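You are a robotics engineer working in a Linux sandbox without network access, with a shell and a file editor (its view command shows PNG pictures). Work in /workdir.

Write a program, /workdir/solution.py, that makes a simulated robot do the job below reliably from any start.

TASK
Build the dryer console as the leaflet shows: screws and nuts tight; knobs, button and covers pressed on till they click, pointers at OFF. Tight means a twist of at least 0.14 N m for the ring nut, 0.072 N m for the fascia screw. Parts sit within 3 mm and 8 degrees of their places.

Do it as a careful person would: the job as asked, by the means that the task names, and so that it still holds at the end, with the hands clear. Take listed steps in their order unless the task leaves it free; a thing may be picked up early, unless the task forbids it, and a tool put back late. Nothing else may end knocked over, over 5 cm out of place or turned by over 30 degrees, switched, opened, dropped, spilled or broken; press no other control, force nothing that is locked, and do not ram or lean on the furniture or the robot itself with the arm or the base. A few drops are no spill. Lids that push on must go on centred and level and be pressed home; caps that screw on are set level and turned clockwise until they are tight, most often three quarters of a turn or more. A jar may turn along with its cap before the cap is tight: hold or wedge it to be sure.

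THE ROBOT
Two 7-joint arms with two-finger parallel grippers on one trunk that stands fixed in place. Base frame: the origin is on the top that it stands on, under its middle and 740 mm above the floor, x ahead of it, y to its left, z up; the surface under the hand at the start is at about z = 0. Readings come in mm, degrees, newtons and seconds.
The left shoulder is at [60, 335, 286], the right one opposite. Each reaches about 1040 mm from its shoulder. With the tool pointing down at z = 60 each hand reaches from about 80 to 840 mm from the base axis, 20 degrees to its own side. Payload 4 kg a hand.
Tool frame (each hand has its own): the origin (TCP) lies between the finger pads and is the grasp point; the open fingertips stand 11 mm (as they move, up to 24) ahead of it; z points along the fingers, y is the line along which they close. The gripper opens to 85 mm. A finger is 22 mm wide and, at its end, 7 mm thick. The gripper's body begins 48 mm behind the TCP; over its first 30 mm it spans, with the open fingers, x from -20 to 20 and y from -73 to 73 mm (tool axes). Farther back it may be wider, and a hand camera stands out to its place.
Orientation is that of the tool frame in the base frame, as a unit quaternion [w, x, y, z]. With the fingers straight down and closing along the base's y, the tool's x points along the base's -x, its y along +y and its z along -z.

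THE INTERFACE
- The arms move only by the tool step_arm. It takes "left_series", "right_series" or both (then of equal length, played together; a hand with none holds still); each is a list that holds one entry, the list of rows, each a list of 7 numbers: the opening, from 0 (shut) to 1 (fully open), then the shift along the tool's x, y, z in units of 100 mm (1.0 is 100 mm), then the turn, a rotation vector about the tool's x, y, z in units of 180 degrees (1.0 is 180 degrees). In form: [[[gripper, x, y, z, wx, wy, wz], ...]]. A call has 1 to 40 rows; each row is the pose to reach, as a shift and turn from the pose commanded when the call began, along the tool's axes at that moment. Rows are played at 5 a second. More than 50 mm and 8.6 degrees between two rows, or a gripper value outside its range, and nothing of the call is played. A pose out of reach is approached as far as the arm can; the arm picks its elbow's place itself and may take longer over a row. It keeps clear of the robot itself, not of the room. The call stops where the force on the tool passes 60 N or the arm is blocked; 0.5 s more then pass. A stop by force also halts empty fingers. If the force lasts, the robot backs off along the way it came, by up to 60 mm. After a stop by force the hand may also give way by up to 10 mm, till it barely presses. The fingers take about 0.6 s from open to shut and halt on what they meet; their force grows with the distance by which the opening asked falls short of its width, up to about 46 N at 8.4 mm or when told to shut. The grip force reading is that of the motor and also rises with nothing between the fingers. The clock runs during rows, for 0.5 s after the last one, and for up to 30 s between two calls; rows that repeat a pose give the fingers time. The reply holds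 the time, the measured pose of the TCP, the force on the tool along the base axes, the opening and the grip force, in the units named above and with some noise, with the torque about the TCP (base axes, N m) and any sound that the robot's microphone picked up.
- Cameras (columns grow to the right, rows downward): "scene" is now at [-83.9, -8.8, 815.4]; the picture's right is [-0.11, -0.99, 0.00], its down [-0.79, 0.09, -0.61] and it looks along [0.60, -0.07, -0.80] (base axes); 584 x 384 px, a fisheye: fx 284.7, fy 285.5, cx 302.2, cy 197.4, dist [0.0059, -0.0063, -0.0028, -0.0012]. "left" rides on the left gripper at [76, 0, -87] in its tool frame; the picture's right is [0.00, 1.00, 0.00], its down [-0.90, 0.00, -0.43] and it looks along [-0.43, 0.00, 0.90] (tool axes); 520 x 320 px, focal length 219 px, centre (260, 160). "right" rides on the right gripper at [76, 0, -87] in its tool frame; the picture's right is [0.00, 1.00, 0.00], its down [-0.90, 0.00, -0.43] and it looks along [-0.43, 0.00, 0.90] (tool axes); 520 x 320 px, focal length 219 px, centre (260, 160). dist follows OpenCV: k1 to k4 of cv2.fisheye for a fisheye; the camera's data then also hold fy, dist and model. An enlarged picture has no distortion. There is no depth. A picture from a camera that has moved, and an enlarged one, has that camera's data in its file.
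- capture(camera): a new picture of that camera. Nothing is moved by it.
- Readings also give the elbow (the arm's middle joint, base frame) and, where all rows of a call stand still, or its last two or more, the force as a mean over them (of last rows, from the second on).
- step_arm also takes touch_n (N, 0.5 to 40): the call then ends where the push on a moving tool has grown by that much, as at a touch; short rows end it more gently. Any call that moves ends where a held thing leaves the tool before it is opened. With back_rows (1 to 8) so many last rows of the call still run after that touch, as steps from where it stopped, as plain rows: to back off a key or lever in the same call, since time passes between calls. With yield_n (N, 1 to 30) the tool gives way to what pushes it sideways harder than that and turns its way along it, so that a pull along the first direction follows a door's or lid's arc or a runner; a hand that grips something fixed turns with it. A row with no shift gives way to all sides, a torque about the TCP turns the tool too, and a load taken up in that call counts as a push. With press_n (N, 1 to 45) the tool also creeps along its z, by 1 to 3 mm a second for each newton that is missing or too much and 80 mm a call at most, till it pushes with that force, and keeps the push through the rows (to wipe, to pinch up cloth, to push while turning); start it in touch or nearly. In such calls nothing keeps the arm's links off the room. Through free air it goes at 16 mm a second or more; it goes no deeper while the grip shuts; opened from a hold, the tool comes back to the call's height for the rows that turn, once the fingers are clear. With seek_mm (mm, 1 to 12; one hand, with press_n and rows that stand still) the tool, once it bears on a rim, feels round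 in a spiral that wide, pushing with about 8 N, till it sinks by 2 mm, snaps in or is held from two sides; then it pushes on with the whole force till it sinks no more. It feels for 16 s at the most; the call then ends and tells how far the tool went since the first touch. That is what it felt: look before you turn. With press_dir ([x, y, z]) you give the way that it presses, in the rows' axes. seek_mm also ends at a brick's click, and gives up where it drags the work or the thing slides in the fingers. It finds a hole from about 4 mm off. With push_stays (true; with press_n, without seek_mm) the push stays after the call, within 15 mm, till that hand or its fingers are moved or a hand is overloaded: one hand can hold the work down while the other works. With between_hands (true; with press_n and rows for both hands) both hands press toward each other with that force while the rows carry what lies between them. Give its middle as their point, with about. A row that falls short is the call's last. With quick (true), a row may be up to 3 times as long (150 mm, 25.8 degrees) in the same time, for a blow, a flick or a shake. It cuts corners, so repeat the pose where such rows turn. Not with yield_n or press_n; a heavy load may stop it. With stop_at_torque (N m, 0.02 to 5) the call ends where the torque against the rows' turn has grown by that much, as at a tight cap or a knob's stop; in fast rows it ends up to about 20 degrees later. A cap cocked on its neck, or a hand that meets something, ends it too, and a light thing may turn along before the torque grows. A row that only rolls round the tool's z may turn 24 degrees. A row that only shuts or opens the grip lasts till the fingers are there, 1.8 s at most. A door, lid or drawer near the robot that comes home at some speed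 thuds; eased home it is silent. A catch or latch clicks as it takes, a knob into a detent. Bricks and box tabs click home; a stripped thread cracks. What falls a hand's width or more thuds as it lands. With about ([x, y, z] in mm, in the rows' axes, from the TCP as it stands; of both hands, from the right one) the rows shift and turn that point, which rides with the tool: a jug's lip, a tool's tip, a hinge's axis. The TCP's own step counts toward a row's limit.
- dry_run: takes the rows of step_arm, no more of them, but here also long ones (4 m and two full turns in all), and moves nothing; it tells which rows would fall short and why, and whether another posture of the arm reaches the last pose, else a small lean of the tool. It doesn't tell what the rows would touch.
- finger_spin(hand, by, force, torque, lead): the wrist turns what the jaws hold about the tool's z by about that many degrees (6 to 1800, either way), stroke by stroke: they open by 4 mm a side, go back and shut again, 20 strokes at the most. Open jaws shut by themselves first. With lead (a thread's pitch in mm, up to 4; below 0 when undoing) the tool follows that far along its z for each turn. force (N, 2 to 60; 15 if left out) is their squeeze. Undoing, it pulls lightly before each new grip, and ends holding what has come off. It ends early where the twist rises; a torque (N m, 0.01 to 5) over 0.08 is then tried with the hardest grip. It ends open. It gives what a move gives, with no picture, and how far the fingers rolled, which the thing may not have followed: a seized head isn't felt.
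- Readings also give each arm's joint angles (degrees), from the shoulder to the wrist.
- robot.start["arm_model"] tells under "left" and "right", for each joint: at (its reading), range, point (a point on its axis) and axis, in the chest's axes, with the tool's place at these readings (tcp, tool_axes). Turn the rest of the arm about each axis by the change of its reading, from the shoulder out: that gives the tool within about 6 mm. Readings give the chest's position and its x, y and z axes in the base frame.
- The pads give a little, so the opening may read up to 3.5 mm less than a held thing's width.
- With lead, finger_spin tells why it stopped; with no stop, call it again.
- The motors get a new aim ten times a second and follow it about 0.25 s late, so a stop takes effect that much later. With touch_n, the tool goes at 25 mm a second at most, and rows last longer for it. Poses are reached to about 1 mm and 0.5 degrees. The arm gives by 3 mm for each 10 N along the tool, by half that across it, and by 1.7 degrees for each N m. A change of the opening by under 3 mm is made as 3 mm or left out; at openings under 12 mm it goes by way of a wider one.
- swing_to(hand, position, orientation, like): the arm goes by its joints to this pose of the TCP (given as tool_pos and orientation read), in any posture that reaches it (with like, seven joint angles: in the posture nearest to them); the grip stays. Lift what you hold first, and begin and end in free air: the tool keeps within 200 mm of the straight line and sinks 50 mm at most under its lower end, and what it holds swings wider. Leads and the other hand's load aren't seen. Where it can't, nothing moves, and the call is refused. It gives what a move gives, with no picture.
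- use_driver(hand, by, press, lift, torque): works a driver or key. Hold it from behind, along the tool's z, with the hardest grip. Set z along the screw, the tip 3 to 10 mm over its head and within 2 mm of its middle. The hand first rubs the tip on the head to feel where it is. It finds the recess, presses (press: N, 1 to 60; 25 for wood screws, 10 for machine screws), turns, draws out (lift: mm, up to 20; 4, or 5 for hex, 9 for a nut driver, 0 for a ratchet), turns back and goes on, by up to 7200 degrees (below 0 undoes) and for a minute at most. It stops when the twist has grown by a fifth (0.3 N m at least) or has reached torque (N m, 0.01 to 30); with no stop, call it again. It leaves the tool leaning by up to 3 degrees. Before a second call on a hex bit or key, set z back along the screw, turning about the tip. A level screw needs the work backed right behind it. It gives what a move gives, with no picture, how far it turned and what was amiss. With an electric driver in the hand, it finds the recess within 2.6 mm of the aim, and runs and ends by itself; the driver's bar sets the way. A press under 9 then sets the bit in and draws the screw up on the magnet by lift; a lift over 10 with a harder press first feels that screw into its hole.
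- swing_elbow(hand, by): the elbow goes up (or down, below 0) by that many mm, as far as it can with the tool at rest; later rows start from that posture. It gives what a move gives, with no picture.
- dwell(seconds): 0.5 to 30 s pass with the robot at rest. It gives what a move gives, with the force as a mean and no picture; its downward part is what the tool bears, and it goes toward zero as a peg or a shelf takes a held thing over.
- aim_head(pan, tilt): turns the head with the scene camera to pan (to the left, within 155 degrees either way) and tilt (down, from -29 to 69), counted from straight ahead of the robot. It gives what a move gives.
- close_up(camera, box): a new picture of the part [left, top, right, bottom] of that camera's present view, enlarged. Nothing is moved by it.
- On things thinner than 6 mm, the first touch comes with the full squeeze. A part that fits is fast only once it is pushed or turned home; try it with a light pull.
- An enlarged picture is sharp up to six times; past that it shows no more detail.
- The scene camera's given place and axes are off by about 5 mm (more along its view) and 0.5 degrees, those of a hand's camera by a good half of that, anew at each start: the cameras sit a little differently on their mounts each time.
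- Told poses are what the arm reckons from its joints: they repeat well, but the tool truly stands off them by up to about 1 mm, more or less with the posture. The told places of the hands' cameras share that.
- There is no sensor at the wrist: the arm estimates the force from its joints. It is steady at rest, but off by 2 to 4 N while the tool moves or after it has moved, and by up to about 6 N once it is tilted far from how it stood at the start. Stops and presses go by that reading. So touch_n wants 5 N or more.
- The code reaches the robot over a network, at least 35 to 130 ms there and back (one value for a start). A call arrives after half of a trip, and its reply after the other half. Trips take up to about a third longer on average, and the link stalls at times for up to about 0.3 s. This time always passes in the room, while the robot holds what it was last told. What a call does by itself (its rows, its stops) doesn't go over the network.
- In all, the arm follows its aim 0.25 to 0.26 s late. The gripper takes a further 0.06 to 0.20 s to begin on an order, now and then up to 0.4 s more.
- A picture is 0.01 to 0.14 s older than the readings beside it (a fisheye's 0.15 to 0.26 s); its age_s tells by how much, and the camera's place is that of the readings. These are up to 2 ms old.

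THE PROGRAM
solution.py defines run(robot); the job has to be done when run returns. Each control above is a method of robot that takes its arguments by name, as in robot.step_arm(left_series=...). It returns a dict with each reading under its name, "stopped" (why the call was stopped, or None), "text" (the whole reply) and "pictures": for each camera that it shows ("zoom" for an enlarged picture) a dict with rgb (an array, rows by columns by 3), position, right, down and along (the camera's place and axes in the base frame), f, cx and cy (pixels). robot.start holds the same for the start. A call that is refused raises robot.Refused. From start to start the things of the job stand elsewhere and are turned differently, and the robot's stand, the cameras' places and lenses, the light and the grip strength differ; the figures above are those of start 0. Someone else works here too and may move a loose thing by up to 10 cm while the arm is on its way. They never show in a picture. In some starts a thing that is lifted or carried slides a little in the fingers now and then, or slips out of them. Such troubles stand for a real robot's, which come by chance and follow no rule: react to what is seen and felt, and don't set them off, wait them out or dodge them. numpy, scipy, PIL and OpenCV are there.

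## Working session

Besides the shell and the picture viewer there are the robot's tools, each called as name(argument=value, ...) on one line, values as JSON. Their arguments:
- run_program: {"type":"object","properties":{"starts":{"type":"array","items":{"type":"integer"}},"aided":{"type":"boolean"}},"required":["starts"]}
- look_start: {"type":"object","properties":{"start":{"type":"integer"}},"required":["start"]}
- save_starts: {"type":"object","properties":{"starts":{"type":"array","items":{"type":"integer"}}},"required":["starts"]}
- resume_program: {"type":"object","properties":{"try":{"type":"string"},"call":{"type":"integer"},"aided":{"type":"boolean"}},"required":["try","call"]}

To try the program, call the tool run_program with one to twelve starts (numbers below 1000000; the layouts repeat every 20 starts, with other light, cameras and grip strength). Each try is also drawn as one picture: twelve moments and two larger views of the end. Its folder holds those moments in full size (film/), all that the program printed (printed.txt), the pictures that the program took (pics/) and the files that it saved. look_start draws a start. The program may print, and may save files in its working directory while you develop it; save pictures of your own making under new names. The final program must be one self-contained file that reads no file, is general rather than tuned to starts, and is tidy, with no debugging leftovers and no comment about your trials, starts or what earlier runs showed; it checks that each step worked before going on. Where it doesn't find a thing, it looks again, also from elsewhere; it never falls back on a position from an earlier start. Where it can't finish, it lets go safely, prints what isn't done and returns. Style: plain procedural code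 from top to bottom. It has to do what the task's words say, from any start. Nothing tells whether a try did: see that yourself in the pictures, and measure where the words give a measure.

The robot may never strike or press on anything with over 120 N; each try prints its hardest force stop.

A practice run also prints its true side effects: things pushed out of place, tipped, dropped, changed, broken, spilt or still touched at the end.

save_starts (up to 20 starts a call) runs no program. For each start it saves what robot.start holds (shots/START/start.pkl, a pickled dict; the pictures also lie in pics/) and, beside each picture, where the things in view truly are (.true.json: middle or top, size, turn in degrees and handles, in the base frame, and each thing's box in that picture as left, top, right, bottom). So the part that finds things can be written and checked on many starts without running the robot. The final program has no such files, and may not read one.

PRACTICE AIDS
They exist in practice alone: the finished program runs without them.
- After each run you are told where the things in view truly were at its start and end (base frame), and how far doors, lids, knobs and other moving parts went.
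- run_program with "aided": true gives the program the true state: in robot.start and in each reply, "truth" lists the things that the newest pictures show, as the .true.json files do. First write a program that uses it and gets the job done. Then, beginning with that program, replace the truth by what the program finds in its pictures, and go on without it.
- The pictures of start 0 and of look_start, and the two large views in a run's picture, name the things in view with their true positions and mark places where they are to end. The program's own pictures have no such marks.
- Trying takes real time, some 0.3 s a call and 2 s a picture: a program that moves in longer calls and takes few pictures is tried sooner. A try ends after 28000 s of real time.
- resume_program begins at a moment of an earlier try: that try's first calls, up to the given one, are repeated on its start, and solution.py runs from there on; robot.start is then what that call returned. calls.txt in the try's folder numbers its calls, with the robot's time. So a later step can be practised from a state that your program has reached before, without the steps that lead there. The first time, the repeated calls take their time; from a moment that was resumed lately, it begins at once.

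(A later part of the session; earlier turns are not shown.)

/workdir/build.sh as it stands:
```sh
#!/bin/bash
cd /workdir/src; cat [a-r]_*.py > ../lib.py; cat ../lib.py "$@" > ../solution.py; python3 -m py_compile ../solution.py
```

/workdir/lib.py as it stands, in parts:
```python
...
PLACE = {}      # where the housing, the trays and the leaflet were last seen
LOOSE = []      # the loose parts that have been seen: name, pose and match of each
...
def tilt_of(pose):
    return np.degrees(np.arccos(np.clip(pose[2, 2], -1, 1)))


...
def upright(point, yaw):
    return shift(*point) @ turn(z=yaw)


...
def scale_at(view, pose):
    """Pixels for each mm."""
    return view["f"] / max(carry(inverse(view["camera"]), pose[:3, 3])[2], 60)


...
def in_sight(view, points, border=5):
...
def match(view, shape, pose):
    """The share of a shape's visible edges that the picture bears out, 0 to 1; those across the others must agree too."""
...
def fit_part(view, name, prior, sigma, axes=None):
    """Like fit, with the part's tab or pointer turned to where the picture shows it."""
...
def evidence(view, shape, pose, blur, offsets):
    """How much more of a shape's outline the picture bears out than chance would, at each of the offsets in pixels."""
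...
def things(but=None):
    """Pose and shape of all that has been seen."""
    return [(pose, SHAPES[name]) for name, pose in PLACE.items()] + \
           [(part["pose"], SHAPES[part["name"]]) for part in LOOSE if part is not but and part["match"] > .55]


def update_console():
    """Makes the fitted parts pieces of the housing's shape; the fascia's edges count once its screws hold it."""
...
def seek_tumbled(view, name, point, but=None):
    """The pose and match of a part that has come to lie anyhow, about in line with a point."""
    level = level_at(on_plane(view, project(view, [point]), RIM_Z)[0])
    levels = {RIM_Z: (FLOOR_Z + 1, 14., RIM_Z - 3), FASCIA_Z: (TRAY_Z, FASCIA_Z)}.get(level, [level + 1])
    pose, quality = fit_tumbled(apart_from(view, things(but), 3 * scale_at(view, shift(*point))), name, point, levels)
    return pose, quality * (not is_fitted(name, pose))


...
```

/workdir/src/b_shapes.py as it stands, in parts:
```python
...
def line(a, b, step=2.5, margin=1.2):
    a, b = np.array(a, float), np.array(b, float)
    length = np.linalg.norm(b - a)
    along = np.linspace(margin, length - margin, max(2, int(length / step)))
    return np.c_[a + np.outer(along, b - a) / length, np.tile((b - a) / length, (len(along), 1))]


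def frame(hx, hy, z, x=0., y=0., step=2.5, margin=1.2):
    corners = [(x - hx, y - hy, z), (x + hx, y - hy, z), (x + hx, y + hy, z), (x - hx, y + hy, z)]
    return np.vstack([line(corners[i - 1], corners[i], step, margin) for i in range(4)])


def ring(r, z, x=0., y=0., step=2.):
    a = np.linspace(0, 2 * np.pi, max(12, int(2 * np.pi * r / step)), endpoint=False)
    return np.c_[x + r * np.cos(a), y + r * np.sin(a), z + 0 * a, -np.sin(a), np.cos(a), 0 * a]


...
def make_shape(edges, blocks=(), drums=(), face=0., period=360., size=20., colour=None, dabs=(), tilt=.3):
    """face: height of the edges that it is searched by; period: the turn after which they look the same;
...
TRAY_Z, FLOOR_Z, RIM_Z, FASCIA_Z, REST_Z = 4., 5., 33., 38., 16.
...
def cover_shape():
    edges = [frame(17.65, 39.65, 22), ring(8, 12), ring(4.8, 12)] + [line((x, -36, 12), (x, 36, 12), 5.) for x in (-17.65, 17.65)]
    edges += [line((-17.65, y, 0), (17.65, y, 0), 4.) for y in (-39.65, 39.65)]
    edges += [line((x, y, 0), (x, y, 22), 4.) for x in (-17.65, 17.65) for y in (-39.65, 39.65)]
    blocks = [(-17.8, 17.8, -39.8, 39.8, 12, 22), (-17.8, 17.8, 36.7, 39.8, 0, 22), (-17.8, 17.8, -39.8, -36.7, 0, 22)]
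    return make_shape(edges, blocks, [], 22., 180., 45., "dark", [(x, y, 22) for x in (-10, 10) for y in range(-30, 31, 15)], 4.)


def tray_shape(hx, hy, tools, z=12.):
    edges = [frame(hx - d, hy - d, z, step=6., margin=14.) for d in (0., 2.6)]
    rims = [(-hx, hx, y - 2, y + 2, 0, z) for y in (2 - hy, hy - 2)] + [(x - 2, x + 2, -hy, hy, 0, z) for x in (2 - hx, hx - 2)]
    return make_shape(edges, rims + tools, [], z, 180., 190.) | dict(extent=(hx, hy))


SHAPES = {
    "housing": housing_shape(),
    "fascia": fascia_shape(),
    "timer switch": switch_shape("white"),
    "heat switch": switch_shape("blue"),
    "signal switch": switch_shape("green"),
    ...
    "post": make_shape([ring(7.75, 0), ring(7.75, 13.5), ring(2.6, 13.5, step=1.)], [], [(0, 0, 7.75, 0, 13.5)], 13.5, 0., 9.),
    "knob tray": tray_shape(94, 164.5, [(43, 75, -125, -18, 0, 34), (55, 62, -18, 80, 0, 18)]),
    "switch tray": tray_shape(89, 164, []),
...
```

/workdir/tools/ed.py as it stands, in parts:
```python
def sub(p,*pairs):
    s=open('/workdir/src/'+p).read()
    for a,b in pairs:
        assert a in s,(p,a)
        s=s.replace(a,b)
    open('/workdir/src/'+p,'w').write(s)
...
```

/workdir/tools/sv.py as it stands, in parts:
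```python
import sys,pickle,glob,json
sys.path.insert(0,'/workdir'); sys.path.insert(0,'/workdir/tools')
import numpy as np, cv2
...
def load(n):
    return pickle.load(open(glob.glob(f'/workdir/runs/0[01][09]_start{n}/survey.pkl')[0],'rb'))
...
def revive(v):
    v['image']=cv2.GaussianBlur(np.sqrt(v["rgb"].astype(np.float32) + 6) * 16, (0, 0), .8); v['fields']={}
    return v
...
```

```bash
cd /workdir; cp -r src old/src040b; cat tools/ed.py; cat > /tmp/e1.py <<'E'
import sys; sys.path.insert(0,'/workdir/tools')
from ed import *
sub('src/b_shapes.py',
('''    edges = [frame(17.65, 39.65, 22), ring(8, 12), ring(4.8, 12)] + [line((x, -36, 12), (x, 36, 12), 5.) for x in (-17.65, 17.65)]
    edges += [line((-17.65, y, 0), (17.65, y, 0), 4.) for y in (-39.65, 39.65)]
''','''    edges = [frame(17.65, 39.65, 22), ring(10.3, 11.7), ring(6.7, 11.7)]
    edges += [line((x, -36, 12), (x, 36, 12), 5.) for x in (-17.65, -14.8, 14.8, 17.65)]
    edges += [line((-17.65, y, 0), (17.65, y, 0), 4.) for y in (-39.65, -36.7, 36.7, 39.65)]
'''),
('''    "knob tray": tray_shape(''','''    "fascia rest": make_shape([frame(6.5, 40, REST_Z, x) for x in (-117, 135)] + [frame(150, 12, 5, step=6.)],
                              [(-123.5, -110.5, -40, 40, 0, REST_Z), (128.5, 141.5, -40, 40, 0, REST_Z), (-150, 150, -12, 12, 0, 5)], size=155.),
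    "knob tray": tray_shape('''))
E
python3 /tmp/e1.py; ./build.sh; cat > /tmp/c3.py <<'E'
import sys,time; sys.path.insert(0,'/workdir/tools')
from sv import *
np.set_printoptions(precision=0,suppress=True,linewidth=170)
D=pickle.load(open('/tmp/drops.pkl','rb'))
for i,d in enumerate(D):
    if d['name']=='fascia' or d['name']=='ring nut' or 20<d['t'].get('tilt',0)<150: continue
    PLACE.clear(); PLACE.update(d['PLACE']); LOOSE[:]=d['LOOSE']; name=d['name']; shape=SHAPES[name]; update_console()
    c=np.array(d['t']['centre']); vs=[v for _,v in d['closes'] if in_sight(v,c[None],60)[0]]
    for v in vs[:2]:
        v=revive(dict(v)); v['covers']=v['covers']+things()
        z=d['t']['foot_top_z'][0]
        up=max((fit_part(v,name,upright([*c[:2],z],yaw),[3,3,.3,.3,.3,4 if shape['period'] else .01]) for yaw in ([d['t']['yaw'],d['t']['yaw']+90] if shape['period'] else [0])),key=match_of)
        pose,q=seek_tumbled(v,name,c)
        print(i,name,d['t'].get('tilt',0),f"up {up[1]:.2f} ev {evidence(v,shape,up[0],.5,np.zeros((1,2)))[0]:.0f} tumbled {q:.2f} m {match(v,shape,pose):.2f} ev {evidence(v,shape,pose,.5,np.zeros((1,2)))[0]:.0f} tilt {tilt_of(pose):.0f}", round(scale_at(v,pose),1),flush=True)
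E
timeout 500 python3 /tmp/c3.py
```

```text
def sub(p,*pairs):
    s=open('/workdir/src/'+p).read()
    for a,b in pairs:
        assert a in s,(p,a)
        s=s.replace(a,b)
    open('/workdir/src/'+p,'w').write(s)
def block(p,a,b,new):
    s=open('/workdir/src/'+p).read(); i=s.index(a); j=s.index(b,i+1) if b else len(s)
    open('/workdir/src/'+p,'w').write(s[:i]+new+s[j:])
1 heat switch 0 up 0.69 ev 38 tumbled 0.69 m 0.69 ev 39 tilt 0 2.7
2 signal switch 18 up 0.48 ev 13 tumbled 0.36 m 0.65 ev 34 tilt 16 2.8
4 time display 180 up 0.44 ev 18 tumbled 0.39 m 0.43 ev 19 tilt 75 2.8
13 heat switch 0 up 0.64 ev 22 tumbled 0.77 m 0.74 ev 40 tilt 0 2.9
14 signal switch 0 up 0.58 ev 16 tumbled 0.27 m 0.64 ev 25 tilt 1 2.9
17 start switch 0 up 0.77 ev 26 tumbled 0.80 m 0.77 ev 24 tilt 1 2.8
19 start button 0 up 0.85 ev 24 tumbled 0.85 m 0.85 ev 23 tilt 10 2.7
23 end cover 1 up 0.74 ev 41 tumbled 0.72 m 0.77 ev 43 tilt 2 2.0
30 start button 0 up 0.84 ev 27 tumbled 0.85 m 0.85 ev 26 tilt 0 2.7
31 control knob 0 up 0.82 ev 63 tumbled 0.77 m 0.79 ev 63 tilt 0 3.1
32 control knob 0 up 0.85 ev 70 tumbled 0.85 m 0.85 ev 70 tilt 0 3.4
34 end cover 155 up 0.42 ev 17 tumbled 0.57 m 0.57 ev 37 tilt 139 1.9
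34 end cover 155 up 0.42 ev 18 tumbled 0.62 m 0.60 ev 39 tilt 149 1.9
37 heat switch 0 up 0.74 ev 42 tumbled 0.76 m 0.74 ev 43 tilt 0 2.8
42 start button 0 up 0.87 ev 29 tumbled 0.88 m 0.88 ev 30 tilt 1 2.8
44 control knob 180 up 0.43 ev 15 tumbled 0.87 m 0.87 ev 54 tilt 173 3.0
45 control knob 0 up 0.83 ev 52 tumbled 0.83 m 0.83 ev 52 tilt 0 2.9
46 end cover 18 up 0.56 ev 26 tumbled 0.82 m 0.82 ev 59 tilt 18 1.9
46 end cover 18 up 0.55 ev 24 tumbled 0.82 m 0.83 ev 59 tilt 18 1.9
49 signal switch 0 up 0.74 ev 58 tumbled 0.78 m 0.77 ev 59 tilt 1 3.3
51 start button 0 up 0.87 ev 24 tumbled 0.89 m 0.88 ev 28 tilt 0 2.9
52 control knob 0 up 0.75 ev 40 tumbled 0.77 m 0.75 ev 43 tilt 0 2.8
53 control knob 0 up 0.78 ev 45 tumbled 0.78 m 0.78 ev 43 tilt 0 2.8
54 control knob 156 up 0.33 ev 4 tumbled 0.62 m 0.65 ev 36 tilt 158 2.9
55 end cover 0 up 0.76 ev 25 tumbled 0.02 m 0.14 ev 11 tilt 89 2.0
55 end cover 0 up 0.76 ev 25 tumbled 0.18 m 0.38 ev 11 tilt 89 2.0
63 start button 166 up 0.48 ev 8 tumbled 0.63 m 0.76 ev 16 tilt 171 2.7
65 control knob 180 up 0.40 ev 6 tumbled 0.80 m 0.82 ev 51 tilt 179 2.9
65 control knob 180 up 0.39 ev 5 tumbled 0.81 m 0.83 ev 48 tilt 179 2.9
66 control knob 0 up 0.79 ev 49 tumbled 0.79 m 0.79 ev 50 tilt 0 2.8Traceback (most recent call last):
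  File "/tmp/e1.py", line 3, in <module>
    sub('src/b_shapes.py',
    ~~~^^^^^^^^^^^^^^^^^^^
    ('''    edges = [frame(17.65, 39.65, 22), ring(8, 12), ring(4.8, 12)] + [line((x, -36, 12), (x, 36, 12), 5.) for x in (-17.65, 17.65)]
    ^^^^^^^^^^^^^^^^^^^^^^^^^^^^^^^^^^^^^^^^^^^^^^^^^^^^^^^^^^^^^^^^^^^^^^^^^^^^^^^^^^^^^^^^^^^^^^^^^^^^^^^^^^^^^^^^^^^^^^^^^^^^^^^^^^^^^^
    ...<6 lines>...
                                  [(-123.5, -110.5, -40, 40, 0, REST_Z), (128.5, 141.5, -40, 40, 0, REST_Z), (-150, 150, -12, 12, 0, 5)], size=155.),
                                  ^^^^^^^^^^^^^^^^^^^^^^^^^^^^^^^^^^^^^^^^^^^^^^^^^^^^^^^^^^^^^^^^^^^^^^^^^^^^^^^^^^^^^^^^^^^^^^^^^^^^^^^^^^^^^^^^^^^
        "knob tray": tray_shape('''))
        ^^^^^^^^^^^^^^^^^^^^^^^^^^^^^
  File "/workdir/tools/ed.py", line 2, in sub
    s=open('/workdir/src/'+p).read()
      ~~~~^^^^^^^^^^^^^^^^^^^
FileNotFoundError: [Errno 2] No such file or directory: '/workdir/src/src/b_shapes.py'
```

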